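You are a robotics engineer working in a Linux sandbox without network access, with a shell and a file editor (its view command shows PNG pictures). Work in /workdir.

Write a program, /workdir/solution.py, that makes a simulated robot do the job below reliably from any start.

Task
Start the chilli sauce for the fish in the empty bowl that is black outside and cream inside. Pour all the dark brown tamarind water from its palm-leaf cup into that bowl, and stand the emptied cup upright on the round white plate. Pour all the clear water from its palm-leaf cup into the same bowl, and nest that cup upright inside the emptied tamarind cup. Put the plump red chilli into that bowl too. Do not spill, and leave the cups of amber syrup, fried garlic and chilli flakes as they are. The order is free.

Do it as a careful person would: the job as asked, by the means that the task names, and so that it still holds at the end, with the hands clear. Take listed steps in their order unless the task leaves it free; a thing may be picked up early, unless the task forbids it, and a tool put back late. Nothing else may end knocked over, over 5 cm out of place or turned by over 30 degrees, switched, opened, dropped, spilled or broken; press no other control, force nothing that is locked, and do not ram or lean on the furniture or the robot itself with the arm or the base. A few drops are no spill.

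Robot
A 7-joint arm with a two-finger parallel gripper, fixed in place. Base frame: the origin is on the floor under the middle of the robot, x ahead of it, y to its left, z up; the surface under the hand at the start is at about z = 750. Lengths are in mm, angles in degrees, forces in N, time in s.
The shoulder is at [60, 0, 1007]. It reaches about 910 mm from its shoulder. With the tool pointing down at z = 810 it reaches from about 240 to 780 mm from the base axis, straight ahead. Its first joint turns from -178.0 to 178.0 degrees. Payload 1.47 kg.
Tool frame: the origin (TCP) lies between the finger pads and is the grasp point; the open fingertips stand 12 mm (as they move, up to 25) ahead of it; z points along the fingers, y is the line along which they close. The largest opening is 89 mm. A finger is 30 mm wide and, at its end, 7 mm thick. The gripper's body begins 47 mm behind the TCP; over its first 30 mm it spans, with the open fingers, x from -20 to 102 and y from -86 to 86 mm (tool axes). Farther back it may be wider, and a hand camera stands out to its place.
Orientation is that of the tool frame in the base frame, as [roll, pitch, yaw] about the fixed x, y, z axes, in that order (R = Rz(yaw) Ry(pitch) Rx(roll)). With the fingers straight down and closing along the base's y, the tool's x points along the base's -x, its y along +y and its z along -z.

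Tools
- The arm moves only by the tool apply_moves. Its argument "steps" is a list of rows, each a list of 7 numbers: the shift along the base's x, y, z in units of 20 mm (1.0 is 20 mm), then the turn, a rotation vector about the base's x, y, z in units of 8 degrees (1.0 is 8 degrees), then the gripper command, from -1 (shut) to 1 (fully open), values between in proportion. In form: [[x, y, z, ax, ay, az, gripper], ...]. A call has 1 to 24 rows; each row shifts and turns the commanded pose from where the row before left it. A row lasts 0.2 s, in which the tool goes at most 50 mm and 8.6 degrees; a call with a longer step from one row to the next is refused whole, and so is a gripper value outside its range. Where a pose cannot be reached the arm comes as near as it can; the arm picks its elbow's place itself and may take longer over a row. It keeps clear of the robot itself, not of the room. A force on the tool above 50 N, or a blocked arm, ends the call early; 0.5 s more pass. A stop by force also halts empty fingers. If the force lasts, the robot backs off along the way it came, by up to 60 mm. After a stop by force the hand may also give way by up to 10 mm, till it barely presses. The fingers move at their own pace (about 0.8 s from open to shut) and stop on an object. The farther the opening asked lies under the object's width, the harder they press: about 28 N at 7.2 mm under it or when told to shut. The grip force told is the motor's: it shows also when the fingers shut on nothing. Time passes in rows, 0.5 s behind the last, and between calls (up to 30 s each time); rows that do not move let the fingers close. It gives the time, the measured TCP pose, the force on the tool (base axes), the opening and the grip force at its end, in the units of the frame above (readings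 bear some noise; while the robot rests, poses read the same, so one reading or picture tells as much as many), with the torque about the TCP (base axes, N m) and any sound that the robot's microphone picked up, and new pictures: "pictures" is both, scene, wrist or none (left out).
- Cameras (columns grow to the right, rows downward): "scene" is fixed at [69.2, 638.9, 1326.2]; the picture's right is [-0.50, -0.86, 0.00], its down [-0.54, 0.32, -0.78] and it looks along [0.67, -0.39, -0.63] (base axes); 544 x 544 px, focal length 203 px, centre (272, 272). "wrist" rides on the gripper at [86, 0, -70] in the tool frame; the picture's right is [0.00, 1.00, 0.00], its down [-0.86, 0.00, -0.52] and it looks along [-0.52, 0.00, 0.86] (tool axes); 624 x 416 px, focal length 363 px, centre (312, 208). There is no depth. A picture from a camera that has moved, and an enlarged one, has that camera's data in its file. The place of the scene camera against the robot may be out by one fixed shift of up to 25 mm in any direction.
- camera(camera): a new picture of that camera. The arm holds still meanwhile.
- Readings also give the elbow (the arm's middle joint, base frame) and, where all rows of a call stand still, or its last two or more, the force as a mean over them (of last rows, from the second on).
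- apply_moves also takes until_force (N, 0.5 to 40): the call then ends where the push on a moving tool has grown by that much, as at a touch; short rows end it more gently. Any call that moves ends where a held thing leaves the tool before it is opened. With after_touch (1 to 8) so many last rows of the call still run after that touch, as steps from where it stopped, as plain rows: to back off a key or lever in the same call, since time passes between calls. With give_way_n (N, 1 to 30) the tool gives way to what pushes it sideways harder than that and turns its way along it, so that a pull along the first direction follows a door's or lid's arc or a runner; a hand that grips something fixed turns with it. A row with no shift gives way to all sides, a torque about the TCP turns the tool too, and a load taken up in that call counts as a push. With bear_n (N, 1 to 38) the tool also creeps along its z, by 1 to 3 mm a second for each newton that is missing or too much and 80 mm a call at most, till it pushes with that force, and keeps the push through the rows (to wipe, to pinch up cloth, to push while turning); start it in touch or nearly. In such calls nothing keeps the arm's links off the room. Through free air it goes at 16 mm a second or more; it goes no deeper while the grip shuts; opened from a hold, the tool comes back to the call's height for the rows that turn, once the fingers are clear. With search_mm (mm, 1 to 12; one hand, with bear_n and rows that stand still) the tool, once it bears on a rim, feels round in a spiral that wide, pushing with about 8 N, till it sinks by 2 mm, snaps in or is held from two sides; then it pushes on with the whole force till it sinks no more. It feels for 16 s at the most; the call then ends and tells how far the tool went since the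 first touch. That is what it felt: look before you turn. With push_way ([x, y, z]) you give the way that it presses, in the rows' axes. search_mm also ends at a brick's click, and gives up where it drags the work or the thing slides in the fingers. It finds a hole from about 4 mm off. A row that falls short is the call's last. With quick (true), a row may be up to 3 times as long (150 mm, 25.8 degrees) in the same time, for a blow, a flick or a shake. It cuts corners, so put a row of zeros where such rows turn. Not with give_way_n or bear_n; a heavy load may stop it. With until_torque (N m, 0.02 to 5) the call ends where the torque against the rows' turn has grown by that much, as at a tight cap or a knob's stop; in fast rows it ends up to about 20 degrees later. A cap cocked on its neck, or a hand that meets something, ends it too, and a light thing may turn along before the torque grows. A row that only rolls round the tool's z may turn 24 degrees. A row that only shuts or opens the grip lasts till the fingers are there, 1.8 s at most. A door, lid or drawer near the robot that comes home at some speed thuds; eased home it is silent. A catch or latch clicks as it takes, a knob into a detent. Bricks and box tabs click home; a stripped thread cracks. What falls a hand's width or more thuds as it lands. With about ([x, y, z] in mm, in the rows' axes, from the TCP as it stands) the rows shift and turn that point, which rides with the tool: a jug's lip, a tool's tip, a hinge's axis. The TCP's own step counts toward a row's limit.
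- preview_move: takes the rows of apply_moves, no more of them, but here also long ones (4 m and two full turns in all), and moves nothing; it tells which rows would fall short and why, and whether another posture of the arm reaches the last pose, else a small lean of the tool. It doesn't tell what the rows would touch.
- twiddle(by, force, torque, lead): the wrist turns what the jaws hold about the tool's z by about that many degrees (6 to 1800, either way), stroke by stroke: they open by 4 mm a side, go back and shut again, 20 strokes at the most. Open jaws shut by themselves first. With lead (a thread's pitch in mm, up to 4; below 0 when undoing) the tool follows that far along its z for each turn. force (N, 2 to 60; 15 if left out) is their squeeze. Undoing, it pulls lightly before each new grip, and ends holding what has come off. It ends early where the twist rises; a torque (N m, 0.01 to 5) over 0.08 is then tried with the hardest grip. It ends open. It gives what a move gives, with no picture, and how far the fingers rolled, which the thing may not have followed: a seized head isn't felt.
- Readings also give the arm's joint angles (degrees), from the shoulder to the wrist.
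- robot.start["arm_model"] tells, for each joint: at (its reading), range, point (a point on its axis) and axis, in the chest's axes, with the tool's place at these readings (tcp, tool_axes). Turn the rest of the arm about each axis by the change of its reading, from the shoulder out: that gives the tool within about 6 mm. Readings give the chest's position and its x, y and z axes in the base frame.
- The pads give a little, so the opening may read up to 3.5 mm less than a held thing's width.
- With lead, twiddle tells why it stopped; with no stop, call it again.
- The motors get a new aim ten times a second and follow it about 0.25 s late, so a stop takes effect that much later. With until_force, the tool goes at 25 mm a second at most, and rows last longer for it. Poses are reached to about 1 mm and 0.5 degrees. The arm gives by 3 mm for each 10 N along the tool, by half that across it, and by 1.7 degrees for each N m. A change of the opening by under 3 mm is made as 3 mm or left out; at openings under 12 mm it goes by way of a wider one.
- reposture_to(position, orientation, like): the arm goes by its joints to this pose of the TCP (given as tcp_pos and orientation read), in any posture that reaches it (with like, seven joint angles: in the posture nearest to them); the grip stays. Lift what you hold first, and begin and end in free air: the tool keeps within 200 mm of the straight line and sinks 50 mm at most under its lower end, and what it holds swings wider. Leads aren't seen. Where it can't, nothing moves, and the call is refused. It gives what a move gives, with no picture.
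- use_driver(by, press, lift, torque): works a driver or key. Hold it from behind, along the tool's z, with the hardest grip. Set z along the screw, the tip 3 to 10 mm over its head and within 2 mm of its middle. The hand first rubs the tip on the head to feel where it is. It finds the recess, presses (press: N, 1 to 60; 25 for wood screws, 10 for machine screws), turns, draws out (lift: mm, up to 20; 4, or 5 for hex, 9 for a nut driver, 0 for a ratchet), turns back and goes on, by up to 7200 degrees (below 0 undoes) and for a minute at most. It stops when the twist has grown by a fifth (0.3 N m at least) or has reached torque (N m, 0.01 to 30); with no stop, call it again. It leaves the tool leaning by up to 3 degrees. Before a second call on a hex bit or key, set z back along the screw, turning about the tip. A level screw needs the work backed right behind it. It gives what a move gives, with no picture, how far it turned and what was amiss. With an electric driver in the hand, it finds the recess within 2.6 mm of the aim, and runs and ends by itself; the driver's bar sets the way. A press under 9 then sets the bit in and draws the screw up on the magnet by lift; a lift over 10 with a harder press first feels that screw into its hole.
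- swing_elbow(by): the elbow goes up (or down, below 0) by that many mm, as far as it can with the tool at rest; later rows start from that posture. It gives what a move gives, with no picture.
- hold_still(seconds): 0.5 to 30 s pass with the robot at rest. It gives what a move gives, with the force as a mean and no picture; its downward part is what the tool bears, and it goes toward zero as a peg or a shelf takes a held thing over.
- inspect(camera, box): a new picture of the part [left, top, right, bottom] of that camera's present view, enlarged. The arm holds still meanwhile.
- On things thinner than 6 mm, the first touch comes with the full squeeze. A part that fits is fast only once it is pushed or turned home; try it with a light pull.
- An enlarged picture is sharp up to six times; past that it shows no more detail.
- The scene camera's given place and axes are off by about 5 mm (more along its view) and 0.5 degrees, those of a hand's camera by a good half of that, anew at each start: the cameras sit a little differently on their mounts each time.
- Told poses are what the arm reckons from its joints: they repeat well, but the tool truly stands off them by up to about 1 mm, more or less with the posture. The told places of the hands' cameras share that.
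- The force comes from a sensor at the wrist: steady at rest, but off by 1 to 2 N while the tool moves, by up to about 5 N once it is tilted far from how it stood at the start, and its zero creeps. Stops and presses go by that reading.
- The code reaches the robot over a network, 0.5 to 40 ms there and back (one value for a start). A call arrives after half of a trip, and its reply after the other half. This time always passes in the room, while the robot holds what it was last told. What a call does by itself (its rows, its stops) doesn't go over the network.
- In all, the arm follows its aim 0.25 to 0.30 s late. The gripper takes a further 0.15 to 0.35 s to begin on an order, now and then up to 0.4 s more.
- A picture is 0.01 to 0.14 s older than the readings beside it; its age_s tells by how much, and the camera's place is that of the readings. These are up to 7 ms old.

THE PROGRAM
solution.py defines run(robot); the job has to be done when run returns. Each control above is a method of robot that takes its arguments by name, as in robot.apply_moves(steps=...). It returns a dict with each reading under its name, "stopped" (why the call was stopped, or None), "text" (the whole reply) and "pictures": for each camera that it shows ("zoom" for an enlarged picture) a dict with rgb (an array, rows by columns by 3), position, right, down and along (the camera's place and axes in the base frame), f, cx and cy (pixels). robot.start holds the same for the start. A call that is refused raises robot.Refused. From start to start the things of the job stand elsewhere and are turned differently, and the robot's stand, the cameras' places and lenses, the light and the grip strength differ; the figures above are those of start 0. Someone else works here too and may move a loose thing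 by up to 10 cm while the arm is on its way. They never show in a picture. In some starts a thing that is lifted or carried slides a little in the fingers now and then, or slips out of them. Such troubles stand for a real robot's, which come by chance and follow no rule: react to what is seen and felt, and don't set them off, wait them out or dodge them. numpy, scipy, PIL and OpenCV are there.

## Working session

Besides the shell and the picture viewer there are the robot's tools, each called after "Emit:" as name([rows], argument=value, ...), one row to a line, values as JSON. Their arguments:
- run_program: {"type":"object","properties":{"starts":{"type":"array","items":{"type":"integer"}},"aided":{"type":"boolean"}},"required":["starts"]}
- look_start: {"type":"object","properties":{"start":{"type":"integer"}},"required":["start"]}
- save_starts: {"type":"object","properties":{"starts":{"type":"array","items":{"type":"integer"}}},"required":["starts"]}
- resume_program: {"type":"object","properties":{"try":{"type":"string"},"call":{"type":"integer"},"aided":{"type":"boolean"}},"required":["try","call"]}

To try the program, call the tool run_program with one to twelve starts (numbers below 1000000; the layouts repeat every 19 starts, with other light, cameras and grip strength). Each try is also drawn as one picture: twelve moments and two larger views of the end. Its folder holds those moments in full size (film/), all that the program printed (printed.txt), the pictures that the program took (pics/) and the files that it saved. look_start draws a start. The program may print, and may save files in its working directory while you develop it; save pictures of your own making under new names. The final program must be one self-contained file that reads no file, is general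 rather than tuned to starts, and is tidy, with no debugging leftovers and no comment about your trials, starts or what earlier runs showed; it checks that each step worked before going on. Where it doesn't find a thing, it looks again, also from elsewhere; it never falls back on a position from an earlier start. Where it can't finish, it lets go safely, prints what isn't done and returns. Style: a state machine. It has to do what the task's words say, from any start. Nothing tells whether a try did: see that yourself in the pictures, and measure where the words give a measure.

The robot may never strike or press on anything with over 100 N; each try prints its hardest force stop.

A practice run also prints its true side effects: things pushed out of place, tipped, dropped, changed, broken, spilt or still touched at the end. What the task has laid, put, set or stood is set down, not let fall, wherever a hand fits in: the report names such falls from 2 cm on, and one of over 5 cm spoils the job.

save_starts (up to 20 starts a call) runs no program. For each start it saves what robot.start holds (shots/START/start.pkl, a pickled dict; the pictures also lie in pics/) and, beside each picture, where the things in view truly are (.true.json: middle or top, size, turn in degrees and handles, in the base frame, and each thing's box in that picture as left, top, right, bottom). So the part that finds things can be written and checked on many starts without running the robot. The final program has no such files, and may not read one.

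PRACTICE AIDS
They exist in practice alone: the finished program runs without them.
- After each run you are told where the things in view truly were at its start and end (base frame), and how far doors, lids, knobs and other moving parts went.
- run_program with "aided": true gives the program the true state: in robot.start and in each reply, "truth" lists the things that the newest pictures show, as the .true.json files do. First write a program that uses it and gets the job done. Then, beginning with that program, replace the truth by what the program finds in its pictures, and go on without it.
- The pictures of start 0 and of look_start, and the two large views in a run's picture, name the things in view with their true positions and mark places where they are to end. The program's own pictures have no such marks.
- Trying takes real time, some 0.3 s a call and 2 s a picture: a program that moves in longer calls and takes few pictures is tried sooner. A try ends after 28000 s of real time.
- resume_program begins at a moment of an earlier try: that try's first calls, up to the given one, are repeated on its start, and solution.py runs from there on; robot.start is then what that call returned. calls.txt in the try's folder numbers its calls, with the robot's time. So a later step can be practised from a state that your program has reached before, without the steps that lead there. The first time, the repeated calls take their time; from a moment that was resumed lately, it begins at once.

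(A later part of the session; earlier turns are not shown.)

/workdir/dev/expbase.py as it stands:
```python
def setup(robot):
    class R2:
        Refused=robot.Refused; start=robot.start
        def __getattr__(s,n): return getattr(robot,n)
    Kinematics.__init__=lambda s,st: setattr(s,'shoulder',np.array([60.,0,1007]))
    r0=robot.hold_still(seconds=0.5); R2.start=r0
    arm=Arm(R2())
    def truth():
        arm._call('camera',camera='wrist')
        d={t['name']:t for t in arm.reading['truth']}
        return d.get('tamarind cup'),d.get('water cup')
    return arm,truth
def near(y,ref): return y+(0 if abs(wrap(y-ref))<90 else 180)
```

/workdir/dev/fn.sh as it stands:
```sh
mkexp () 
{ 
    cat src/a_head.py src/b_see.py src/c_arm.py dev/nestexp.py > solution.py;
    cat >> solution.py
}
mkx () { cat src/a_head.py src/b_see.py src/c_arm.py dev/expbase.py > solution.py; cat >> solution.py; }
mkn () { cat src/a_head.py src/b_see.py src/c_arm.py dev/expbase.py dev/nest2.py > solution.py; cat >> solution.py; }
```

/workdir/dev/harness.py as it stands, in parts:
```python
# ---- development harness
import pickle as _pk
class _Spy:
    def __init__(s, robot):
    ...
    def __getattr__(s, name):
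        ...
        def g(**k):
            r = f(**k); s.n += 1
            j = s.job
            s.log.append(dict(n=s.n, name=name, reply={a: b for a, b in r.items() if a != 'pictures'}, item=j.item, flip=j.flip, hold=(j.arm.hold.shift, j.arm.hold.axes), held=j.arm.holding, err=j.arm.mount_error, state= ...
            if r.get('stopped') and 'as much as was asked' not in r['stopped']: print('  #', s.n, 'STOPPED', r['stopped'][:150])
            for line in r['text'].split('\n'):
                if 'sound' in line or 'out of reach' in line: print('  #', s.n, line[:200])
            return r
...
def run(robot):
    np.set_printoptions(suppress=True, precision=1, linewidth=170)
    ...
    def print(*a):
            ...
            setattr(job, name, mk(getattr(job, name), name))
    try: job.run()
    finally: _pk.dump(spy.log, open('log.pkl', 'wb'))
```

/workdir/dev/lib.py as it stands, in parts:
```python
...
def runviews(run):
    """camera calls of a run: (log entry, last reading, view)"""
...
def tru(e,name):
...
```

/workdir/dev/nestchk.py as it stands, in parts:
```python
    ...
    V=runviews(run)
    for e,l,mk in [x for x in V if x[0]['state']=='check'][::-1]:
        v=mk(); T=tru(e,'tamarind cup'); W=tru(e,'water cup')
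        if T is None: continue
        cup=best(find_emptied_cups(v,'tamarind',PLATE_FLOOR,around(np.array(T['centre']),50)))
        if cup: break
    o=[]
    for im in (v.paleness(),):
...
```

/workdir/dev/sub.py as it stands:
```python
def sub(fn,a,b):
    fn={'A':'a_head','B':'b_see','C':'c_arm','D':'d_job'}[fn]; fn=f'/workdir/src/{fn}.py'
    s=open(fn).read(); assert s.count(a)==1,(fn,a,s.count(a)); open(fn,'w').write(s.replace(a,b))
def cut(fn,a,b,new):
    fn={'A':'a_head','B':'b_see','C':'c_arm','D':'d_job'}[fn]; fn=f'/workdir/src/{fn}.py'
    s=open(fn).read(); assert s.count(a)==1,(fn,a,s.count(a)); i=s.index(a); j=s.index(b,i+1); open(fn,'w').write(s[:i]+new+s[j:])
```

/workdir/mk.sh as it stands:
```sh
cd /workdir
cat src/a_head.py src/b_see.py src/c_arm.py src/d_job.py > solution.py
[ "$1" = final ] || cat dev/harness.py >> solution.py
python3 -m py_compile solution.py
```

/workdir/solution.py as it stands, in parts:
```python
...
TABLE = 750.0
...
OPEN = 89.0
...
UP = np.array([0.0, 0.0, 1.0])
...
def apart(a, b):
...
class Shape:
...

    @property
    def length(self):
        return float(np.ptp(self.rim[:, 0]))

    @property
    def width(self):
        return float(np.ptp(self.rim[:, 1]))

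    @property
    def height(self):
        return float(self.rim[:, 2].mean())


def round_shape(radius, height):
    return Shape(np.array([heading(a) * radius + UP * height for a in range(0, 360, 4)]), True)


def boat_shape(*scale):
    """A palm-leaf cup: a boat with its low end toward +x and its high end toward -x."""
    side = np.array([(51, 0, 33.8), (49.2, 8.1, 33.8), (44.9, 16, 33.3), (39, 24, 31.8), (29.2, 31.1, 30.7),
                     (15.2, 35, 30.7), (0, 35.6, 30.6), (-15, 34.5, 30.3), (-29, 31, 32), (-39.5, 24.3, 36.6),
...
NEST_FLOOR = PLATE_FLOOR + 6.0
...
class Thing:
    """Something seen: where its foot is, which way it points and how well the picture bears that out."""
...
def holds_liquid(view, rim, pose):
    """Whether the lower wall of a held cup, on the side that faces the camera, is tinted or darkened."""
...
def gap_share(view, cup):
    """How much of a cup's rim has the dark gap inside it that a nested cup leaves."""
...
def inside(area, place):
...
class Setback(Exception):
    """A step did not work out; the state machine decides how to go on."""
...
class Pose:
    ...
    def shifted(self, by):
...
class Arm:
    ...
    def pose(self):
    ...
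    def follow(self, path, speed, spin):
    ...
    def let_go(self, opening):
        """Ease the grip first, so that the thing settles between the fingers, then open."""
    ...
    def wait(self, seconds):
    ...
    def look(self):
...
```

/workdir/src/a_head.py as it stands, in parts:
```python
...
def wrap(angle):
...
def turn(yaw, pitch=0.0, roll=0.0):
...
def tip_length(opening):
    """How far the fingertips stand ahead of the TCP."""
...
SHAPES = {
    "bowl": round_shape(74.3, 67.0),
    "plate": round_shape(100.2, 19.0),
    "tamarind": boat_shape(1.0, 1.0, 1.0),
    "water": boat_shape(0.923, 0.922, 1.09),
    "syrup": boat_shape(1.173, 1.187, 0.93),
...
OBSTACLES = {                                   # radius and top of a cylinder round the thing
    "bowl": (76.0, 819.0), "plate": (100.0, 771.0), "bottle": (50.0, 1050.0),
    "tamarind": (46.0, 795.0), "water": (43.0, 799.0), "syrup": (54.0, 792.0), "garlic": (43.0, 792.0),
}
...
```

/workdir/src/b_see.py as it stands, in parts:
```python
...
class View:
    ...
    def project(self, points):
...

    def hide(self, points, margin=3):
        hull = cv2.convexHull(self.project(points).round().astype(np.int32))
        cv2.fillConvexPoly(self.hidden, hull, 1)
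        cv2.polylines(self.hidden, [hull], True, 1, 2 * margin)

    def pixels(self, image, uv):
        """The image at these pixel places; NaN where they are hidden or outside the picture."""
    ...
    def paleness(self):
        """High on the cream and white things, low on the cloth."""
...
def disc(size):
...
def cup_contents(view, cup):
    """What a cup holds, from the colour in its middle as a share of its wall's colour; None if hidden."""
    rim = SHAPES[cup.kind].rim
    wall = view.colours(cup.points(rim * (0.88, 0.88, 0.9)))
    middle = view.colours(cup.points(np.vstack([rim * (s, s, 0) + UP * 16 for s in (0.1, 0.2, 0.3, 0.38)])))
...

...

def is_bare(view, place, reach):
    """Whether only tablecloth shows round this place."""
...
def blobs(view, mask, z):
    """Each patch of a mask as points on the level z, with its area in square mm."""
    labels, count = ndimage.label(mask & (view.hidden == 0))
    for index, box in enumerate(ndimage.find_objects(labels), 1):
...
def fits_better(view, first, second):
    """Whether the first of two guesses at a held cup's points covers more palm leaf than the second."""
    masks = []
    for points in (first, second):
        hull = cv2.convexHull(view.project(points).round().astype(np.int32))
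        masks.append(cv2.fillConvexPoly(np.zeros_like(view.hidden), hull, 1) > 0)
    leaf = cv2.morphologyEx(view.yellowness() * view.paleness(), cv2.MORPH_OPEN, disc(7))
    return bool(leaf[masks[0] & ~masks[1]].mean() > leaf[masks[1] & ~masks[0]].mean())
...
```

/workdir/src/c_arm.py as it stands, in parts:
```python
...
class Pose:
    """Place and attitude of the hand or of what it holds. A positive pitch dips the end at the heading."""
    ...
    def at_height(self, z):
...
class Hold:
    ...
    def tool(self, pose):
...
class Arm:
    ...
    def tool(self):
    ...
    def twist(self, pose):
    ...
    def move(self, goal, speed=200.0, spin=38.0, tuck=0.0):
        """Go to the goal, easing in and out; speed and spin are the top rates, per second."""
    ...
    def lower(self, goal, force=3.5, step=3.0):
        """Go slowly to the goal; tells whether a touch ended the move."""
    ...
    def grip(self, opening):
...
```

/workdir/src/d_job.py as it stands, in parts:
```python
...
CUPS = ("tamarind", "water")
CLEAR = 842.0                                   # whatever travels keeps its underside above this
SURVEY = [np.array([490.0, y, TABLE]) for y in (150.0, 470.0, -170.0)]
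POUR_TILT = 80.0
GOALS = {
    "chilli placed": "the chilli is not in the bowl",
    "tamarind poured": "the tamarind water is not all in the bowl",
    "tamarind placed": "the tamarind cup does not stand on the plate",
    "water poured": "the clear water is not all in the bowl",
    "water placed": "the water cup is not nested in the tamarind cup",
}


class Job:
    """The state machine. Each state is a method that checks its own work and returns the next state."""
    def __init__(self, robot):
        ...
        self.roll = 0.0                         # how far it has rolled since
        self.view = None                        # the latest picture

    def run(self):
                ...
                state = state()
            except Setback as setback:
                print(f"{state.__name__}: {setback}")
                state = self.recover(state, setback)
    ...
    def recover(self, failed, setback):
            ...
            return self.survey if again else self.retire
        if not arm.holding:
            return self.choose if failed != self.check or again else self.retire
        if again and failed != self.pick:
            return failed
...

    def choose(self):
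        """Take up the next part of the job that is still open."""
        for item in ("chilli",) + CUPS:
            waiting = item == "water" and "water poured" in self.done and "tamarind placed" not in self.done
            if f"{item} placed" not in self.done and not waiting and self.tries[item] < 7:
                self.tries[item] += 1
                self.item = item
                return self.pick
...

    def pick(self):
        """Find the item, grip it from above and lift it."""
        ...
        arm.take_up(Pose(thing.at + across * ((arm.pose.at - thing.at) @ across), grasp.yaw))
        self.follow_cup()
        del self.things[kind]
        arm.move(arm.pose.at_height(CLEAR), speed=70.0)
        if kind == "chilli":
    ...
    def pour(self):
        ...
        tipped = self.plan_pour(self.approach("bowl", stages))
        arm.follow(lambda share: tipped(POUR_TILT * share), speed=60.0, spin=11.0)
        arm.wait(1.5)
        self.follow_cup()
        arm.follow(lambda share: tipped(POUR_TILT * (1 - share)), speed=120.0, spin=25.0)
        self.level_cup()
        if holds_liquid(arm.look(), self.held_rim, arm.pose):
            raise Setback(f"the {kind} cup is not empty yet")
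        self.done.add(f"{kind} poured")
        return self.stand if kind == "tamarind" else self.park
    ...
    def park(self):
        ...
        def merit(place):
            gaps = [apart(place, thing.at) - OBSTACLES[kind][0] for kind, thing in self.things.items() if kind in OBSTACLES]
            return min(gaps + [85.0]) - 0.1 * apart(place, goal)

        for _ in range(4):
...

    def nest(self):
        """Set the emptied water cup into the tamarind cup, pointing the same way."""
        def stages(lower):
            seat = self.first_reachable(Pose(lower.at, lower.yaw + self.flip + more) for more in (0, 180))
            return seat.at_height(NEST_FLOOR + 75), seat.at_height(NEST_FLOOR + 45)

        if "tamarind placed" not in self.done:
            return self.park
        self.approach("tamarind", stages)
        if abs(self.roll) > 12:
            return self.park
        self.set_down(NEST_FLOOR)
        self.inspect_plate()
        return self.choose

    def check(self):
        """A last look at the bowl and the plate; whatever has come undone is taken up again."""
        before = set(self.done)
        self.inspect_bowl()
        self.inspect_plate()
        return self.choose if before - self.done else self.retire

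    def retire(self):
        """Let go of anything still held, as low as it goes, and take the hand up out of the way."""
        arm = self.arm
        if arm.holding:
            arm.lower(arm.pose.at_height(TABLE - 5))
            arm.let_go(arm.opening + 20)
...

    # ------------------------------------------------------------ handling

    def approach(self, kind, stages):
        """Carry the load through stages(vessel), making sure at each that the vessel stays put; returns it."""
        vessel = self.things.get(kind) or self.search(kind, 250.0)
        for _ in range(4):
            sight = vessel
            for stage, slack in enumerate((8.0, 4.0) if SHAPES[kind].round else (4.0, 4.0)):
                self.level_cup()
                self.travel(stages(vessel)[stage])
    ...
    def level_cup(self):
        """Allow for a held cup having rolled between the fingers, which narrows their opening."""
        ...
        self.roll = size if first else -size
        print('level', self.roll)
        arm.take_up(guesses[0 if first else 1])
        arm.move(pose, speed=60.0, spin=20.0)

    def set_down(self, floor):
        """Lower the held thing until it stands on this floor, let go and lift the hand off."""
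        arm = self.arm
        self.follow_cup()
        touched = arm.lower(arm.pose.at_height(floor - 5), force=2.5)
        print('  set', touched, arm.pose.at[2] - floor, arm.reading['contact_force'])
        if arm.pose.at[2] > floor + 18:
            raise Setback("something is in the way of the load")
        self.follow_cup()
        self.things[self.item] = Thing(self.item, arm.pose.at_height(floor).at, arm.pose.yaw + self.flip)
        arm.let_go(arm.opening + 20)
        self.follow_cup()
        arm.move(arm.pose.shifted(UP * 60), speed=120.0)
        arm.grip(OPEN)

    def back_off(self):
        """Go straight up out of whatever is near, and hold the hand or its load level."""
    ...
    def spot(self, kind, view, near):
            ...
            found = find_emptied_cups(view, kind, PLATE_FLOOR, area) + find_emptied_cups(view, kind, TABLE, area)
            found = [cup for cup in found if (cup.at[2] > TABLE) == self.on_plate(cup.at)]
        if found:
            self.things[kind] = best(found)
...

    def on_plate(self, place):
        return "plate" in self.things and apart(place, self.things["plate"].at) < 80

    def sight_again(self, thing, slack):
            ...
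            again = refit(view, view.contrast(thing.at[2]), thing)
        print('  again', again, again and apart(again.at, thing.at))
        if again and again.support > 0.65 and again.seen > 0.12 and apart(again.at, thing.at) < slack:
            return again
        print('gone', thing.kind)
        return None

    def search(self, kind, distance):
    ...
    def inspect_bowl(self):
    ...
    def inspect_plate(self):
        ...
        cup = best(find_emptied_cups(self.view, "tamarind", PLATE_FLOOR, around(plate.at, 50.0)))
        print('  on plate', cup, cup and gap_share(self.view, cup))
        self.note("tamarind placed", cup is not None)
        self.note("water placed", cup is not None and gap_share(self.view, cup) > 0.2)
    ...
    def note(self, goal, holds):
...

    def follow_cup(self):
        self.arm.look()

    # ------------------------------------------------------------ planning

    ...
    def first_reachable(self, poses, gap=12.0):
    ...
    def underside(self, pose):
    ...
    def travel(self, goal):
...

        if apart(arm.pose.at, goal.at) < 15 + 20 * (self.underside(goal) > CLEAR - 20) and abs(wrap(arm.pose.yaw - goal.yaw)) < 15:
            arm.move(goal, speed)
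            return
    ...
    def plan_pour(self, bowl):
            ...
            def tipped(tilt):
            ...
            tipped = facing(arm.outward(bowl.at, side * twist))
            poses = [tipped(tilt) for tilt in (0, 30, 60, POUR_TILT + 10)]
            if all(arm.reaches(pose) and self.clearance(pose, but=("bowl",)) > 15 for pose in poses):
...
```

View /tmp/a.png

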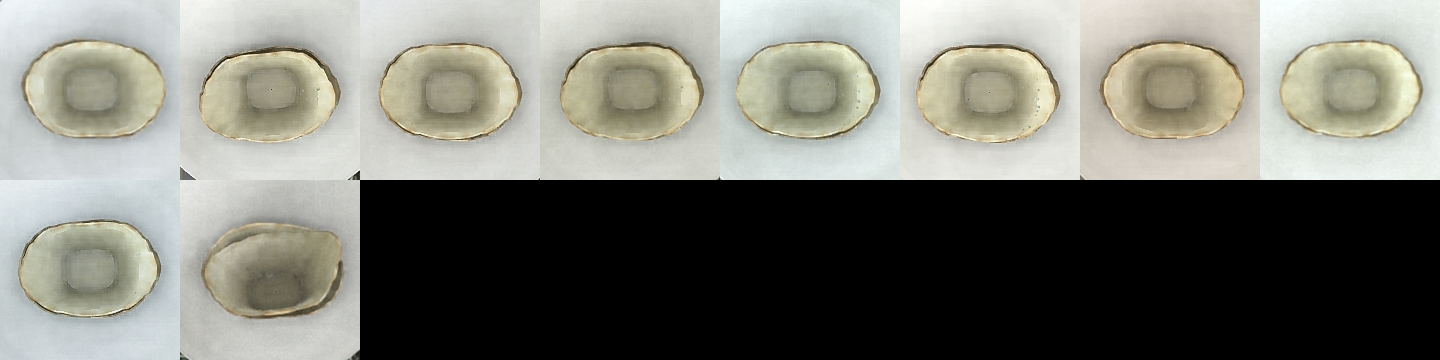

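```bash
cd /workdir && python3 - <<'EOF'
exec(open('dev/sub.py').read())
sub('B','''def is_bare(view, place, reach):''','''def floor_offset(view, cup):
    """How far to one side the shaded floor of the uppermost cup lies; it is in the middle when upright."""
    rim = SHAPES[cup.kind].rim
    spots = np.array([(x, y, 12.0) for x in range(-16, 17, 4) for y in range(-24, 25, 2)])
    shade = view.pixels(view.paleness(), view.project(cup.points(spots)))
    return float(abs(spots[shade < np.nanpercentile(shade, 30), 1].mean()))


def has_slid(before, after, points):
    """Whether the markings of a held thing, which showed within these points before, have moved since."""
    mask = cv2.erode(before.silhouette(points) & (1 - before.hidden), disc(9)) > 0
    marks = []
    for view in (before, after):
        shade = np.log(view.rgb[..., 1] + 10)
        marks.append((cv2.GaussianBlur(shade, (0, 0), 1.0) - cv2.GaussianBlur(shade, (0, 0), 3.0))[mask])
    return bool(np.corrcoef(marks)[0, 1] < 0.3)


def is_bare(view, place, reach):''')
sub('B','''    rim = SHAPES[cup.kind].rim
    spots =''','''    spots =''')
sub('B','''    def hide(self, points, margin=3):
        hull = cv2.convexHull(self.project(points).round().astype(np.int32))
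        cv2.fillConvexPoly(self.hidden, hull, 1)
        cv2.polylines(self.hidden, [hull], True, 1, 2 * margin)
''','''    def silhouette(self, points):
        hull = cv2.convexHull(self.project(points).round().astype(np.int32))
        return cv2.fillConvexPoly(np.zeros_like(self.hidden), hull, 1)

    def hide(self, points, margin=3):
        self.hidden |= cv2.dilate(self.silhouette(points), disc(2 * margin))
''')
sub('B','''    masks = []
    for points in (first, second):
        hull = cv2.convexHull(view.project(points).round().astype(np.int32))
        masks.append(cv2.fillConvexPoly(np.zeros_like(view.hidden), hull, 1) > 0)
''','''    masks = [view.silhouette(points) > 0 for points in (first, second)]
''')
s=open('dev/nestchk.py').read()
s=s.replace("*o,end","'%.1f'%floor_offset(v,cup),end")
s=s.replace("[x for x in V if x[0]['state']=='check'][::-1]","[x for x in V if not x[0]['held']][::-1]").replace("        if cup: break\n","        if cup and 200<v.eye[2]-750<340: break\n").replace("if T is None: continue","cup=None\n        if T is None: continue")
s=s.replace("    o=[]\n","    if not cup: print(run,'none'); continue\n    o=[]\n")
open('dev/nestchk.py','w').write(s)
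EOF
python3 dev/nestchk.py runs/012_* runs/011_*
```

```text
012_start11 4 0.96 0.47 5.9 | 012_start13 4 0.95 0.51 12.6 | 012_start14 1 0.84 0.65 4.2 | 012_start15 3 0.88 0.53 7.7 | 012_start16 4 0.96 0.58 4.3 | 012_start17 4 0.92 0.53 4.9 | 012_start18 1 0.92 0.54 7.1 | 012_start3 1 0.95 0.42 5.6 | 012_start5 0 0.94 0.68 3.7 | 012_start9 43 0.87 0.51 12.3 | 011_start10 0 0.94 0.56 4.9 | 011_start11 0 0.94 0.56 7.2 | 011_start2 2 0.89 0.65 4.3 | 011_start3 3 0.96 0.46 4.1 | 011_start4 0 0.87 0.46 3.8 | 011_start5 1 0.95 0.72 4.4 | 011_start6 1 0.95 0.51 10.7 | 011_start7 1 0.97 0.60 4.8 | 011_start8 1 0.92 0.54 11.5 | 011_start9 0 0.93 0.53 10.2 | 
```

```bash
cd /workdir && python3 - <<'EOF'
exec(open('dev/sub.py').read())
cut('B','def floor_offset(view, cup):','def is_bare(','''def likeness(before, after, points, play):
    """How well the markings within these points match in a later picture from the same hand, give or take pixels."""
    inner = np.s_[play:len(before.hidden) - play, play:before.hidden.shape[1] - play]
    mask = cv2.erode(before.silhouette(points) & (1 - before.hidden), disc(9)).astype(np.float32)
    shades = [np.log(view.rgb[..., 1] + 10) for view in (before, after)]
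    then, now = (cv2.GaussianBlur(shade, (0, 0), 1.0) - cv2.GaussianBlur(shade, (0, 0), 3.0) for shade in shades)
    return float(cv2.matchTemplate(now, then[inner], cv2.TM_CCORR_NORMED, mask=mask[inner]).max())


''')
EOF
cat > dev/rel.py <<'EOF'
exec(open('/workdir/dev/lib.py').read())
def pose_of(e,l):
    tcp=np.array(l['tcp_pos']); R=Rotation.from_euler('xyz',l['orientation'],degrees=True).as_matrix()
    ax=R@e['hold'][1].T; return tcp-ax@e['hold'][0],ax
for run in sys.argv[1:]:
    V=runviews(run)
    for (e,l,mk),(e1,l1,mk1) in zip(V,V[1:]):
        if e['held'] and not e1['held'] and e['state']=='nest':
            at,ax=pose_of(e,l); pts=(SHAPES['water'].rim*(0.95,0.9,1)@turn(e['flip']).T)@ax.T+at
            print(run[5:],tru(e,'water cup')['tilt'],tru(e1,'water cup')['tilt'],*['%.2f'%likeness(mk(),mk1(),pts,p) for p in (0,12)],end=' | ')
EOF
python3 dev/rel.py runs/012_* runs/011_*
```

```text
012_start11 4 4 0.20 0.44 | 012_start13 3 4 0.07 0.36 | 012_start14 0 1 0.79 0.85 | 012_start15 0 3 0.46 0.52 | 012_start16 0 4 0.68 0.72 | 012_start17 5 4 0.20 0.23 | 012_start18 0 1 0.91 0.92 | 012_start3 1 1 0.84 0.85 | 012_start5 0 0 0.90 0.90 | 012_start9 4 43 -0.00 0.12 | 011_start10 0 0 0.87 0.87 | 011_start11 0 0 0.85 0.85 | 011_start2 1 2 0.36 0.75 | 011_start3 12 3 0.07 0.51 | 011_start4 0 0 0.73 0.84 | 011_start5 1 1 0.86 0.86 | 011_start6 1 1 0.87 0.87 | 011_start7 0 1 0.65 0.67 | 011_start8 1 1 0.81 0.82 | 011_start9 0 0 0.82 0.82 | 
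```

```bash
cd /workdir && cat > dev/rel2.py <<'EOF'
exec(open('/workdir/dev/lib.py').read())
def pose_of(e,l):
    tcp=np.array(l['tcp_pos']); R=Rotation.from_euler('xyz',l['orientation'],degrees=True).as_matrix()
    ax=R@e['hold'][1].T; return tcp-ax@e['hold'][0],ax
def lk(before, after, points, play,s1,s2,er):
    inner = np.s_[play:len(before.hidden) - play, play:before.hidden.shape[1] - play]
    mask = cv2.erode(before.silhouette(points) & (1 - before.hidden), disc(er)).astype(np.float32)
    shades = [np.log(view.rgb[..., 1] + 10) for view in (before, after)]
    then, now = (cv2.GaussianBlur(shade, (0, 0), s1) - cv2.GaussianBlur(shade, (0, 0), s2) for shade in shades)
    return float(cv2.matchTemplate(now, then[inner], cv2.TM_CCORR_NORMED, mask=mask[inner]).max())
R=[]
for run in sys.argv[1:]:
    V=runviews(run)
    for (e,l,mk),(e1,l1,mk1) in zip(V,V[1:]):
        if e['held'] and not e1['held'] and e['state']=='nest':
            at,ax=pose_of(e,l); pts=(SHAPES['water'].rim*(0.95,0.9,1)@turn(e['flip']).T)@ax.T+at
            a,b=mk(),mk1()
            R.append([tru(e1,'water cup')['tilt']]+[lk(a,b,pts,12,*p) for p in ((1,3,25),(2,6,9),(2,6,25),(3,9,35),(4,12,45))])
R=np.array(R); print(R[R[:,0]>10]); print(np.sort(R[R[:,0]<10],0)[:4])
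EOF
python3 dev/rel2.py runs/012_* runs/011_*
```

```text
[[43.    0.08  0.15  0.12  0.11  0.19]]
[[0.   0.26 0.46 0.52 0.68 0.76]
 [0.   0.35 0.54 0.56 0.7  0.79]
 [0.   0.41 0.57 0.57 0.75 0.85]
 [0.   0.58 0.64 0.74 0.83 0.86]]
```

```bash
cd /workdir && tail -3 runs/012_start9/calls.txt; grep -n ">" runs/012_start9/log.txt | tail -3 | cut -c1-60; . dev/fn.sh; mkx <<'EOF'
def run(robot):
    arm,truth=setup(robot)
    T,W=truth(); print(T['centre'],T['yaw'],W['centre'],W['tilt'])
    y=T['yaw']
    if abs(arm.twist(Pose(np.array(T['centre']),y)))>100: y+=180
    at=np.array([*T['centre'][:2],860.])
    arm.move(Pose(at,y))
    for w in (36,48):
        arm.grip(w); arm.move(Pose(at,y))
        for z in (830,824,820,816+tip_length(w)-tip_length(54)):
            t=arm.lower(Pose(at,y).at_height(z),force=2.0,step=2.0)
            T,W=truth(); print(w,round(z),t,arm.tool[0][2],T['tilt'],W and (W['centre'],W['tilt']),end=' | ')
            if t: break
        arm.move(Pose(at,y)); T,W=truth(); print('up',T['tilt'],W and (W['centre'],W['tilt']))
EOF
```

```text
137 206.9 s camera
138 208.4 s apply_moves
139 210.8 s apply_moves
35: > choose water call 133 t 201.2 J [80.2, -22.4, -35.8, 1
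36: > check water call 133 t 201.2 J [80.2, -22.4, -35.8, 14
38: > retire water call 137 t 206.9 J [81.1, -22.1, -36.5, 1
```

Emit:
resume_program(try="012_start9", call=137, aided=true)

```text
start 9: the program ran to its end; ended at 229 s after 21 calls; force stops 0; side effects: none; picture: runs/022_start9/film.png
truly, at the start (base frame, mm): tamarind cup middle [655.0, 228.0, 772.0], turned -20.0 degrees; cereal bowl middle [473.0, -12.0, 784.0], turned -148.0 degrees; side plate middle [382.0, 294.0, 760.0], turned -132.0 degrees; water cup middle [630.0, 112.0, 774.0], turned -104.0 degrees; plump red chilli middle [420.0, -189.0, 759.0], turned -58.0 degrees
truly, at the end (base frame, mm): tamarind cup middle [385.0, 296.0, 778.0], turned 133.0 degrees; cereal bowl middle [473.0, -12.0, 784.0], turned -148.0 degrees; side plate middle [382.0, 294.0, 760.0], turned -132.0 degrees; water cup middle [385.0, 295.0, 794.0], turned 135.0 degrees; garlic cup middle [676.0, 370.0, 770.0], turned 28.0 degrees; fish sauce bottle middle [687.0, 521.0, 895.0], turned -90.0 degrees; cap middle [687.0, 521.0, 1034.0], turned -90.0 degrees; small banana leaf middle [822.0, 255.0, 771.0], its own corners [[765.0, 347.0, 775.0], [764.0, 170.0, 774.0], [878.0, 165.0, 770.0], [888.0, 341.0, 770.0]], 100% lying open
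[384.0, 294.0, 778.0] 133.0 [384.0, 292.0, 795.0] 43
36 830 True 842.9 0 ([384.0, 293.0, 794.0], 38) | up 0 ([384.0, 293.0, 794.0], 38)
48 830 False 829.9 0 ([384.0, 293.0, 794.0], 38) | 48 824 False 824.5 0 ([384.0, 293.0, 794.0], 38) | 48 820 False 820.3 0 ([385.0, 295.0, 794.0], 37) | 48 817 False 816.9 0 ([385.0, 295.0, 794.0], 36) | up 0 ([385.0, 295.0, 794.0], 36)
```

```bash
cd /workdir && python3 - <<'EOF'
exec(open('dev/sub.py').read())
cut('B','def likeness(before','def is_bare(','''def likeness(before, after, points, grain):
    """How well the markings within these points match in a later picture from the same hand, from 0 to 1.

    A grain of 1 notices a shift by a millimetre; coarser ones overlook more.
    """
    play = 6 * (grain - 1)
    inner = np.s_[play:before.hidden.shape[0] - play, play:before.hidden.shape[1] - play]
    mask = cv2.erode(before.silhouette(points) & (1 - before.hidden), disc(10 * grain)).astype(np.float32)
    shades = [np.log(view.rgb[..., 1] + 10) for view in (before, after)]
    then, now = (cv2.GaussianBlur(shade, (0, 0), grain) - cv2.GaussianBlur(shade, (0, 0), 3 * grain)
                 for shade in shades)
    return float(cv2.matchTemplate(now, then[inner], cv2.TM_CCORR_NORMED, mask=mask[inner]).max())


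''')
sub('D','''    "water placed": "the water cup is not nested in the tamarind cup",
}
''','''    "water placed": "the water cup is not nested in the tamarind cup",
    "water upright": "the water cup was not seen to come to rest upright",
}
MOST_PICKS = 8                                  # of any one thing
''')
sub('D','''        self.view = None                        # the latest picture
''','''        self.gripped = None                     # a picture of it just after that, and its rim's points then
        self.view = None                        # the latest picture
''')
sub('D','''        if not arm.holding:
            return self.choose if failed != self.check or again else self.retire
''','''        if not arm.holding:
            return self.check if failed != self.check or again else self.retire
''')
cut('D','    def choose(self):','    def pick(self):','''    def choose(self):
        """Take up the next part of the job that is still open."""
        self.item = self.next_item()
        self.tries[self.item] += 1
        return self.pick if self.item else self.check

''')
sub('D','''        self.follow_cup()
        del self.things[kind]
''','''        if kind in CUPS:
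            self.gripped = self.portrait()
        del self.things[kind]
''')
sub('D','''        arm.wait(1.5)
        self.follow_cup()
''','''        arm.wait(1.5)
''')
cut('D','    def nest(self):','    def retire(self):','''    def nest(self):
        """Seat the emptied water cup in the tamarind cup; if it has slid in the fingers, it is gripped anew first."""
        arm = self.arm

        def stages(lower):
            seat = self.first_reachable(Pose(lower.at, lower.yaw + self.flip + more) for more in (0, 180))
            return seat.at_height(NEST_FLOOR + 75), seat.at_height(NEST_FLOOR + 45)

        if "tamarind placed" not in self.done:
            return self.park
        self.approach("tamarind", stages)
        for gap in (40.0, 8.0):
            arm.lower(arm.pose.at_height(NEST_FLOOR + gap))
            if not self.looks_as_in(self.gripped, grain=1) and self.tries["water"] < MOST_PICKS:
                self.back_off()
                return self.park
        self.note("water upright", self.set_down(NEST_FLOOR))
        self.inspect_plate()
        return self.choose

    def check(self):
        """Look at the bowl and the plate; whatever is not as it should be is taken up again."""
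        self.inspect_bowl()
        self.inspect_plate()
        return self.choose if self.next_item() else self.retire

''')
sub('D','''    # ------------------------------------------------------------ handling
''','''    # ------------------------------------------------------------ handling

    def next_item(self):
        for item in ("chilli",) + CUPS:
            waiting = item == "water" and "water poured" in self.done and "tamarind placed" not in self.done
            if f"{item} placed" not in self.done and not waiting and self.tries[item] < MOST_PICKS:
                return item
        return None
''')
cut('D','    def set_down(self, floor):','    def back_off(self):','''    def set_down(self, floor):
        """Lower the held thing until it stands on this floor and let go; tells whether it then kept still."""
        arm = self.arm
        touched = arm.lower(arm.pose.at_height(floor - 5), force=2.5)
        print('  set', touched, arm.pose.at[2] - floor, arm.reading['contact_force'])
        if arm.pose.at[2] > floor + 18:
            raise Setback("something is in the way of the load")
        self.things[self.item] = Thing(self.item, arm.pose.at_height(floor).at, arm.pose.yaw + self.flip)
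        standing = self.portrait()
        arm.let_go(arm.opening + 20)
        kept_still = self.looks_as_in(standing, grain=3)
        arm.move(arm.pose.shifted(UP * 60), speed=120.0)
        arm.grip(OPEN)
        return kept_still

''')
sub('D','''    @property
    def held_rim(self):
        return SHAPES[self.item].rim @ turn(self.flip).T

    def held_points(self, pose):
        if self.item == "chilli":
            return pose.points(np.array([(x, y, 9.0) for x in (-55, 55) for y in (-22, 22)]))
        rim = self.held_rim[::3]
        return pose.points(np.vstack([rim, rim * (0.45, 0.55, 0.0)]))
''','''    @property
    def held_rim(self):
        if self.item == "chilli":
            return np.array([(x, y, 9.0) for x in (-55, 55) for y in (-22, 22)])
        return SHAPES[self.item].rim @ turn(self.flip).T

    def held_points(self, pose):
        return pose.points(np.vstack([self.held_rim, self.held_rim * (0.45, 0.55, 0.0)]))

    def portrait(self):
        """A picture of the held thing, and points round its inside."""
        return self.arm.look(), self.arm.pose.points(self.held_rim * (0.95, 0.9, 1.0))

    def looks_as_in(self, portrait, grain):
        """Whether the thing between the fingers still looks as in this portrait."""
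        before, points = portrait
        value = likeness(before, self.arm.look(), points, grain)
        print('  like', grain, round(value, 2))
        return value > 0.33
''')
sub('D','''        if kind in CUPS:
            self.gripped = self.portrait()
''','''        self.gripped = self.portrait()
''')
sub('D','''            found = [cup for cup in found if (cup.at[2] > TABLE) == self.on_plate(cup.at)]
''','''            found = [cup for cup in found if (cup.at[2] > TABLE) == self.is_at("plate", cup.at, 80.0)
                     and not (kind == "water" and self.is_at("tamarind", cup.at, 30.0))]
''')
sub('D','''    def on_plate(self, place):
        return "plate" in self.things and apart(place, self.things["plate"].at) < 80
''','''    def is_at(self, kind, place, reach):
        return kind in self.things and apart(place, self.things[kind].at) < reach
''')
sub('D','''    def follow_cup(self):
        self.arm.look()

''','')
EOF
sh mk.sh; grep -n follow_cup solution.py
```

```text
(no output)
```

Emit:
run_program(starts=[9,17,3,11], aided=true)

```text
start 9: the program ran to its end; ended at 224 s after 148 calls; force stops 0; side effects: none; picture: runs/023_start9/film.png
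truly, at the start (base frame, mm): tamarind cup middle [655.0, 228.0, 772.0], turned -20.0 degrees; cereal bowl middle [473.0, -12.0, 784.0], turned -148.0 degrees; side plate middle [382.0, 294.0, 760.0], turned -132.0 degrees; water cup middle [630.0, 112.0, 774.0], turned -104.0 degrees; plump red chilli middle [420.0, -189.0, 759.0], turned -58.0 degrees
truly, at the end (base frame, mm): tamarind cup middle [384.0, 298.0, 778.0], turned 133.0 degrees; cereal bowl middle [473.0, -12.0, 784.0], turned -148.0 degrees; side plate middle [382.0, 294.0, 760.0], turned -132.0 degrees; water cup middle [384.0, 297.0, 786.0], turned 134.0 degrees; plump red chilli middle [476.0, -13.0, 771.0], turned 4.0 degrees; cap middle [687.0, 521.0, 1034.0], turned -90.0 degrees; garlic cup middle [676.0, 370.0, 770.0], turned 28.0 degrees; palm syrup cup middle [712.0, -46.0, 770.0], turned -110.0 degrees
gone water

start 17: the program ran to its end; ended at 354 s after 238 calls; force stops 0; side effects: none; picture: runs/023_start17/film.png
truly, at the start (base frame, mm): tamarind cup middle [575.0, 254.0, 772.0], turned -170.0 degrees; cereal bowl middle [441.0, -83.0, 784.0], turned 102.0 degrees; side plate middle [396.0, 482.0, 760.0], turned -112.0 degrees; water cup middle [621.0, 146.0, 774.0], turned 172.0 degrees; plump red chilli middle [278.0, -183.0, 759.0], turned -49.0 degrees
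truly, at the end (base frame, mm): tamarind cup middle [393.0, 482.0, 778.0], turned -36.0 degrees; cereal bowl middle [441.0, -83.0, 784.0], turned 102.0 degrees; side plate middle [396.0, 482.0, 760.0], turned -112.0 degrees; water cup middle [392.0, 483.0, 786.0], turned -35.0 degrees; plump red chilli middle [444.0, -84.0, 771.0], turned -8.0 degrees; garlic cup middle [626.0, 370.0, 770.0], turned 28.0 degrees; palm syrup cup middle [662.0, -46.0, 770.0], turned -110.0 degrees; small banana leaf middle [772.0, 255.0, 771.0], its own corners [[715.0, 347.0, 775.0], [714.0, 170.0, 774.0], [828.0, 165.0, 770.0], [838.0, 341.0, 770.0]], 100% lying open
level -22.28680007597048
level 11.55589925586139

start 3: the program ran to its end; ended at 218 s after 138 calls; force stops 0; side effects: none; picture: runs/023_start3/film.png
truly, at the start (base frame, mm): tamarind cup middle [633.0, 312.0, 772.0], turned -104.0 degrees; cereal bowl middle [421.0, 3.0, 784.0], turned -6.0 degrees; side plate middle [335.0, 519.0, 760.0], turned -149.0 degrees; water cup middle [501.0, 268.0, 774.0], turned 2.0 degrees; plump red chilli middle [326.0, -169.0, 759.0], turned 68.0 degrees
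truly, at the end (base frame, mm): tamarind cup middle [335.0, 519.0, 778.0], turned -27.0 degrees; cereal bowl middle [419.0, 3.0, 784.0], turned -6.0 degrees; side plate middle [335.0, 519.0, 760.0], turned -149.0 degrees; water cup middle [334.0, 519.0, 786.0], turned -27.0 degrees; plump red chilli middle [416.0, 3.0, 771.0], turned 178.0 degrees; palm syrup cup middle [662.0, 4.0, 770.0], turned -110.0 degrees; cap middle [637.0, 571.0, 1034.0], turned -90.0 degrees

start 11: the program ran to its end; ended at 225 s after 148 calls; force stops 0; side effects: none; picture: runs/023_start11/film.png
truly, at the start (base frame, mm): tamarind cup middle [622.0, 344.0, 772.0], turned -124.0 degrees; cereal bowl middle [345.0, 179.0, 784.0], turned -176.0 degrees; side plate middle [473.0, 538.0, 760.0], turned 92.0 degrees; water cup middle [597.0, 61.0, 774.0], turned 86.0 degrees; plump red chilli middle [346.0, -114.0, 759.0], turned 15.0 degrees
truly, at the end (base frame, mm): tamarind cup middle [476.0, 539.0, 778.0], turned -39.0 degrees; cereal bowl middle [345.0, 179.0, 784.0], turned -176.0 degrees; side plate middle [473.0, 538.0, 760.0], turned 92.0 degrees; water cup middle [476.0, 539.0, 786.0], turned -39.0 degrees; plump red chilli middle [349.0, 178.0, 772.0], turned 39.0 degrees; palm syrup cup middle [712.0, 54.0, 770.0], turned -110.0 degrees
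gone chilli
```

```bash
cd /workdir && for r in runs/023_*; do echo $r $(grep -E "like|  set" $r/log.txt | awk '{ if ($1=="like") printf "%s:%s ",$2,$3; else printf "[%.1f] ",$3}'); done; python3 dev/dist.py runs/023_start17 2>/dev/null| cut -c1-150; python3 dev/nestchk.py runs/023_* 2>&1 | tail -1
```

```text
runs/023_start11 [-1.2] 3:0.67 [-0.5] 3:0.78 1:0.62 1:0.63 [-0.8] 3:0.97
runs/023_start17 [-1.0] 3:0.79 [3.0] 3:0.15 1:0.03 [-0.2] 3:0.68 1:-0.06 [-3.5] 3:0.85 1:-0.06 [-1.2] 3:0.74 1:0.63 1:0.69 [-0.9] 3:0.93
runs/023_start3 [-0.4] 3:0.94 [-0.4] 3:0.55 1:0.67 1:0.66 [-0.7] 3:0.97
runs/023_start9 [-0.6] 3:0.84 [0.1] 3:0.83 1:0.48 1:0.47 [-1.0] 3:0.92
runs/023_start17
  slide 59 stand tamar [-0. -0. -2.] tilt 4 w 63.5
  slide 94 park water [ -2.  -2. -12.] tilt 21 w 54.5
  slide 100 park water [-1.  0.  1.] tilt 2 w 54.5
  moved 109..111 pick water cu [430. 300. 774.] -> [338. 303. 774.] yaw -141.0->-142.0 tilt 0
  slide 122 nest water [-1. -1. -2.] tilt 6 w 58.9
  slide 153 nest water [-1.  0. -2.] tilt 4 w 58.9
  slide 164 park water [ 0.  1. -2.] tilt 10 w 58.0
  slide 167 park water [ 0. -0.  1.] tilt 1 w 58.0
  slide 186 nest water [-0. -0. -3.] tilt 5 w 58.9
NameError: name 'floor_offset' is not defined
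```

```bash
cd /workdir && python3 - <<'EOF'
s=open('dev/harness.py').read()
s=s.replace("""            r = f(**k); s.n += 1
""","""            key=(s.state, s.job.item)
            if name=='apply_moves' and key in FAULTS and s.job.arm.holding:
                FAULTS[key]-=1
                if FAULTS[key]<0:
                    del FAULTS[key]; print('INJECT drop',key,s.n)
                    s._r.apply_moves(steps=[[0,0,0,0,0,0,min(1,2*(s.job.arm.opening+14)/89-1)]])
            r = f(**k); s.n += 1
""").replace("import pickle as _pk","import pickle as _pk\nFAULTS={}")
open('dev/harness.py','w').write(s)
EOF
sh mk.sh; echo "FAULTS.update({('lay_chilli','chilli'):0,('stand','tamarind'):1,('nest','water'):0})" >> solution.py
```

```text
(no output)
```

Emit:
run_program(starts=[1,6,14], aided=true)

```text
start 1: the program ran to its end; ended at 284 s after 186 calls; force stops 0; side effects: tamarind cup was dropped, not set down; picture: runs/024_start1/film.png
truly, at the start (base frame, mm): tamarind cup middle [620.0, 214.0, 772.0], turned 5.0 degrees; cereal bowl middle [321.0, -62.0, 784.0], turned -139.0 degrees; side plate middle [405.0, 219.0, 760.0], turned 116.0 degrees; water cup middle [542.0, 16.0, 774.0], turned 175.0 degrees; plump red chilli middle [592.0, -196.0, 759.0], turned -3.0 degrees; cap middle [637.0, 521.0, 1034.0], turned -90.0 degrees; fish sauce bottle middle [637.0, 521.0, 895.0], turned -90.0 degrees; garlic cup middle [625.0, 370.0, 770.0], turned 28.0 degrees
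truly, at the end (base frame, mm): tamarind cup middle [404.0, 224.0, 778.0], turned 122.0 degrees; cereal bowl middle [321.0, -62.0, 784.0], turned -139.0 degrees; side plate middle [405.0, 219.0, 760.0], turned 116.0 degrees; water cup middle [404.0, 224.0, 786.0], turned 123.0 degrees; plump red chilli middle [318.0, -59.0, 771.0], turned -23.0 degrees; cap middle [637.0, 521.0, 1034.0], turned -90.0 degrees; garlic cup middle [625.0, 370.0, 770.0], turned 28.0 degrees; palm syrup cup middle [662.0, -46.0, 770.0], turned -110.0 degrees; small banana leaf middle [772.0, 255.0, 771.0], its own corners [[714.0, 347.0, 775.0], [714.0, 170.0, 774.0], [828.0, 165.0, 770.0], [838.0, 341.0, 770.0]], 100% lying open
INJECT drop ('lay_chilli', 'chilli') 23
lay_chilli: the thing slipped out of the fingers
INJECT drop ('stand', 'tamarind') 85
stand: the thing slipped out of the fingers
INJECT drop ('nest', 'water') 138
nest: the thing slipped out of the fingers

start 6: the program ran to its end; ended at 407 s after 247 calls; force stops 0; side effects: tamarind cup tipped; picture: runs/024_start6/film.png
truly, at the start (base frame, mm): tamarind cup middle [583.0, 277.0, 772.0], turned 5.0 degrees; cereal bowl middle [340.0, 131.0, 784.0], turned -92.0 degrees; side plate middle [309.0, 350.0, 760.0], turned -1.0 degrees; water cup middle [531.0, -57.0, 774.0], turned 87.0 degrees; plump red chilli middle [373.0, -328.0, 759.0], turned 151.0 degrees; cap middle [637.0, 571.0, 1034.0], turned -90.0 degrees
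truly, at the end (base frame, mm): tamarind cup middle [340.0, 219.0, 777.0], turned 12.0 degrees; cereal bowl middle [340.0, 131.0, 784.0], turned -92.0 degrees; side plate middle [309.0, 350.0, 760.0], turned -1.0 degrees; water cup middle [479.0, 274.0, 774.0], turned -146.0 degrees; plump red chilli middle [336.0, 132.0, 771.0], turned 8.0 degrees; palm syrup cup middle [662.0, 4.0, 770.0], turned -110.0 degrees; cap middle [637.0, 571.0, 1034.0], turned -90.0 degrees
INJECT drop ('lay_chilli', 'chilli') 23
lay_chilli: the thing slipped out of the fingers
INJECT drop ('stand', 'tamarind') 84
stand: the thing slipped out of the fingers
pick: the tamarind cannot be found
pick: the tamarind cannot be found
pick: the tamarind cannot be found
pick: the tamarind cannot be found
pick: the tamarind cannot be found
pick: the tamarind cannot be found
pick: the tamarind cannot be found
Not done: the tamarind cup does not stand on the plate.
Not done: the water cup is not nested in the tamarind cup.
Not done: the water cup was not seen to come to rest upright.

start 14: the program ran to its end; ended at 341 s after 224 calls; force stops 0; side effects: none; picture: runs/024_start14/film.png
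truly, at the start (base frame, mm): tamarind cup middle [597.0, 355.0, 772.0], turned 175.0 degrees; cereal bowl middle [378.0, 112.0, 784.0], turned -16.0 degrees; side plate middle [376.0, 445.0, 760.0], turned -143.0 degrees; water cup middle [573.0, 226.0, 774.0], turned -66.0 degrees; plump red chilli middle [590.0, -156.0, 759.0], turned 123.0 degrees
truly, at the end (base frame, mm): tamarind cup middle [376.0, 444.0, 778.0], turned -35.0 degrees; cereal bowl middle [378.0, 112.0, 784.0], turned -16.0 degrees; side plate middle [376.0, 445.0, 760.0], turned -143.0 degrees; water cup middle [376.0, 444.0, 786.0], turned -35.0 degrees; plump red chilli middle [374.0, 111.0, 771.0], turned 6.0 degrees; palm syrup cup middle [662.0, 54.0, 770.0], turned -110.0 degrees
INJECT drop ('lay_chilli', 'chilli') 31
lay_chilli: the thing slipped out of the fingers
INJECT drop ('stand', 'tamarind') 91
stand: the thing slipped out of the fingers
INJECT drop ('nest', 'water') 174
nest: the thing slipped out of the fingers
```

```bash
cd /workdir && python3 - <<'EOF'
exec(open('dev/sub.py').read())
sub('D',"        print('level', self.roll)\n","")
sub('D','''        touched = arm.lower(arm.pose.at_height(floor - 5), force=2.5)
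        print('  set', touched, arm.pose.at[2] - floor, arm.reading['contact_force'])
''','''        arm.lower(arm.pose.at_height(floor - 5), force=2.5)
''')
sub('D','''        value = likeness(before, self.arm.look(), points, grain)
        print('  like', grain, round(value, 2))
        return value > 0.33
''','''        return likeness(before, self.arm.look(), points, grain) > 0.33
''')
sub('D','''        print('  again', again, again and apart(again.at, thing.at))
        if again and again.support > 0.65 and again.seen > 0.12 and apart(again.at, thing.at) < slack:
            return again
        print('gone', thing.kind)
        return None
''','''        there = again and again.support > 0.65 and again.seen > 0.12 and apart(again.at, thing.at) < slack
        return again if there else None
''')
sub('D',"        print('  on plate', cup, cup and gap_share(self.view, cup))\n","")
sub('D','''        arm.follow(lambda share: tipped(POUR_TILT * share), speed=60.0, spin=11.0)
        arm.wait(1.5)
        arm.follow(lambda share: tipped(POUR_TILT * (1 - share)), speed=120.0, spin=25.0)
        self.level_cup()
        if holds_liquid(arm.look(), self.held_rim, arm.pose):
            raise Setback(f"the {kind} cup is not empty yet")
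        self.done.add(f"{kind} poured")
''','''        for tilt, seconds in POURS:
            arm.follow(lambda share: tipped(tilt * share), speed=60.0, spin=11.0)
            arm.wait(seconds)
            arm.follow(lambda share: tipped(tilt * (1 - share)), speed=120.0, spin=25.0)
            self.level_cup()
            if not holds_liquid(arm.look(), self.held_rim, arm.pose):
                self.done.add(f"{kind} empty")
                break
        self.done.add(f"{kind} poured")
''')
sub('D','POUR_TILT = 80.0\n','POURS = ((80.0, 1.5), (90.0, 4.0))              # tilt and seconds; the second only if something is left\n')
sub('D','(0, 30, 60, POUR_TILT + 10)','(0, 30, 60, 90)')
sub('D','"tamarind poured": "the tamarind water','"tamarind empty": "the tamarind water')
sub('D','"water poured": "the clear water','"water empty": "the clear water')
sub('D','''            except Setback as setback:
                print(f"{state.__name__}: {setback}")''','''            except (Setback, ValueError, cv2.error) as setback:     # the last two: a picture that fits nothing
                print(f"{state.__name__}: {setback}")''')
s=open('dev/harness.py').read()
s=s.replace("    try: job.run()","""    G=globals()
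    def wrapf(name,fmt):
        fn=G[name]
        def w(*a,**k):
            r=fn(*a,**k); print('  '+name,spy.n,fmt(r,a)); return r
        G[name]=w
    wrapf('likeness',lambda r,a:'%d:%.2f'%(a[3],r)); wrapf('gap_share',lambda r,a:'%.2f sup %.2f'%(r,a[1].support)); wrapf('holds_liquid',lambda r,a:r); wrapf('chilli_shows_in',lambda r,a:r)
    def wrapm(name,fmt):
        fn=getattr(job,name)
        def w(*a,**k):
            r=fn(*a,**k); t=fmt(r,a)
            if t: print('  '+name,spy.n,t)
            return r
        setattr(job,name,w)
    wrapm('sight_again',lambda r,a:'%s %.2f %.2f %.1f'%(r.kind,r.support,r.seen,apart(r.at,a[0].at)) if r else 'GONE '+a[0].kind)
    wrapm('level_cup',lambda r,a:job.roll and 'roll %.0f'%job.roll)
    wrapm('spot',lambda r,a:'%s %.2f %.2f'%(r.kind,r.support,r.seen) if r else 'NONE '+a[0])
    try: job.run()""")
open('dev/harness.py','w').write(s)
EOF
sh mk.sh final; awk 'length>120{print FILENAME": "FNR": "length}' solution.py; python3 -m pyflakes solution.py 2>&1 | head; wc -l solution.py; python3 - <<'EOF'
import re,ast
s=open('/workdir/solution.py').read(); t=ast.parse(s)
names=[n.name for n in ast.walk(t) if isinstance(n,(ast.FunctionDef,ast.ClassDef))]+[x.id for n in t.body if isinstance(n,ast.Assign) for x in n.targets]
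print([n for n in names if len(re.findall(r'\b'+n+r'\b',s))<2])
EOF
```

```text
solution.py: 934: 124
solution.py: 1199: 131
python3.13: No module named pyflakes
1258 solution.py
[]
```

```bash
cd /workdir && python3 - <<'EOF'
exec(open('dev/sub.py').read())
sub('D','''            gaps = [apart(place, thing.at) - OBSTACLES[kind][0] for kind, thing in self.things.items() if kind in OBSTACLES]
''','''            gaps = [apart(place, thing.at) - OBSTACLES[kind][0]
                    for kind, thing in self.things.items() if kind in OBSTACLES]
''')
sub('D','''        if apart(arm.pose.at, goal.at) < 15 + 20 * (self.underside(goal) > CLEAR - 20) and abs(wrap(arm.pose.yaw - goal.yaw)) < 15:
''','''        short = 35.0 if self.underside(goal) > CLEAR - 20 else 15.0
        if apart(arm.pose.at, goal.at) < short and abs(wrap(arm.pose.yaw - goal.yaw)) < 15:
''')
sub('B','labels, count = ndimage','labels, _ = ndimage')
EOF
sh mk.sh
cat > dev/sum.py <<'EOF'
exec(open('/workdir/dev/lib.py').read())
import re
for run in sys.argv[1:]:
    L=pickle.load(open(run+'/log.pkl','rb')); last={}
    for e in L:
        for t in e['reply'].get('truth',[]): last[t['name']]=t
    T,W,C,B,P=[last[n] for n in ('tamarind cup','water cup','plump red chilli','cereal bowl','side plate')]
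    log=open(run+'/log.txt').read()
    def col(pat,f=float): return [f(x) for x in re.findall(pat,log)]
    l1=col(r'likeness \d+ 1:(\S+)'); 
    print(run[5:],'tilt',T['tilt'],W['tilt'],'z',W['centre'][2],'| l1',l1,'l3',col(r'likeness \d+ 3:(\S+)')[-1:],'gap',min(col(r'gap_share \d+ (\S+)')[-2:],default=0),
      'minsup',min(col(r'sight_again \d+ \w+ (\d\.\d+)')),min(col(r'spot \d+ \w+ (\d\.\d+)')),*col(r'(GONE \w+|NONE \w+|holds_liquid \d+ True|chilli_shows_in \d+ False)',str))
EOF
```

```text
(no output)
```

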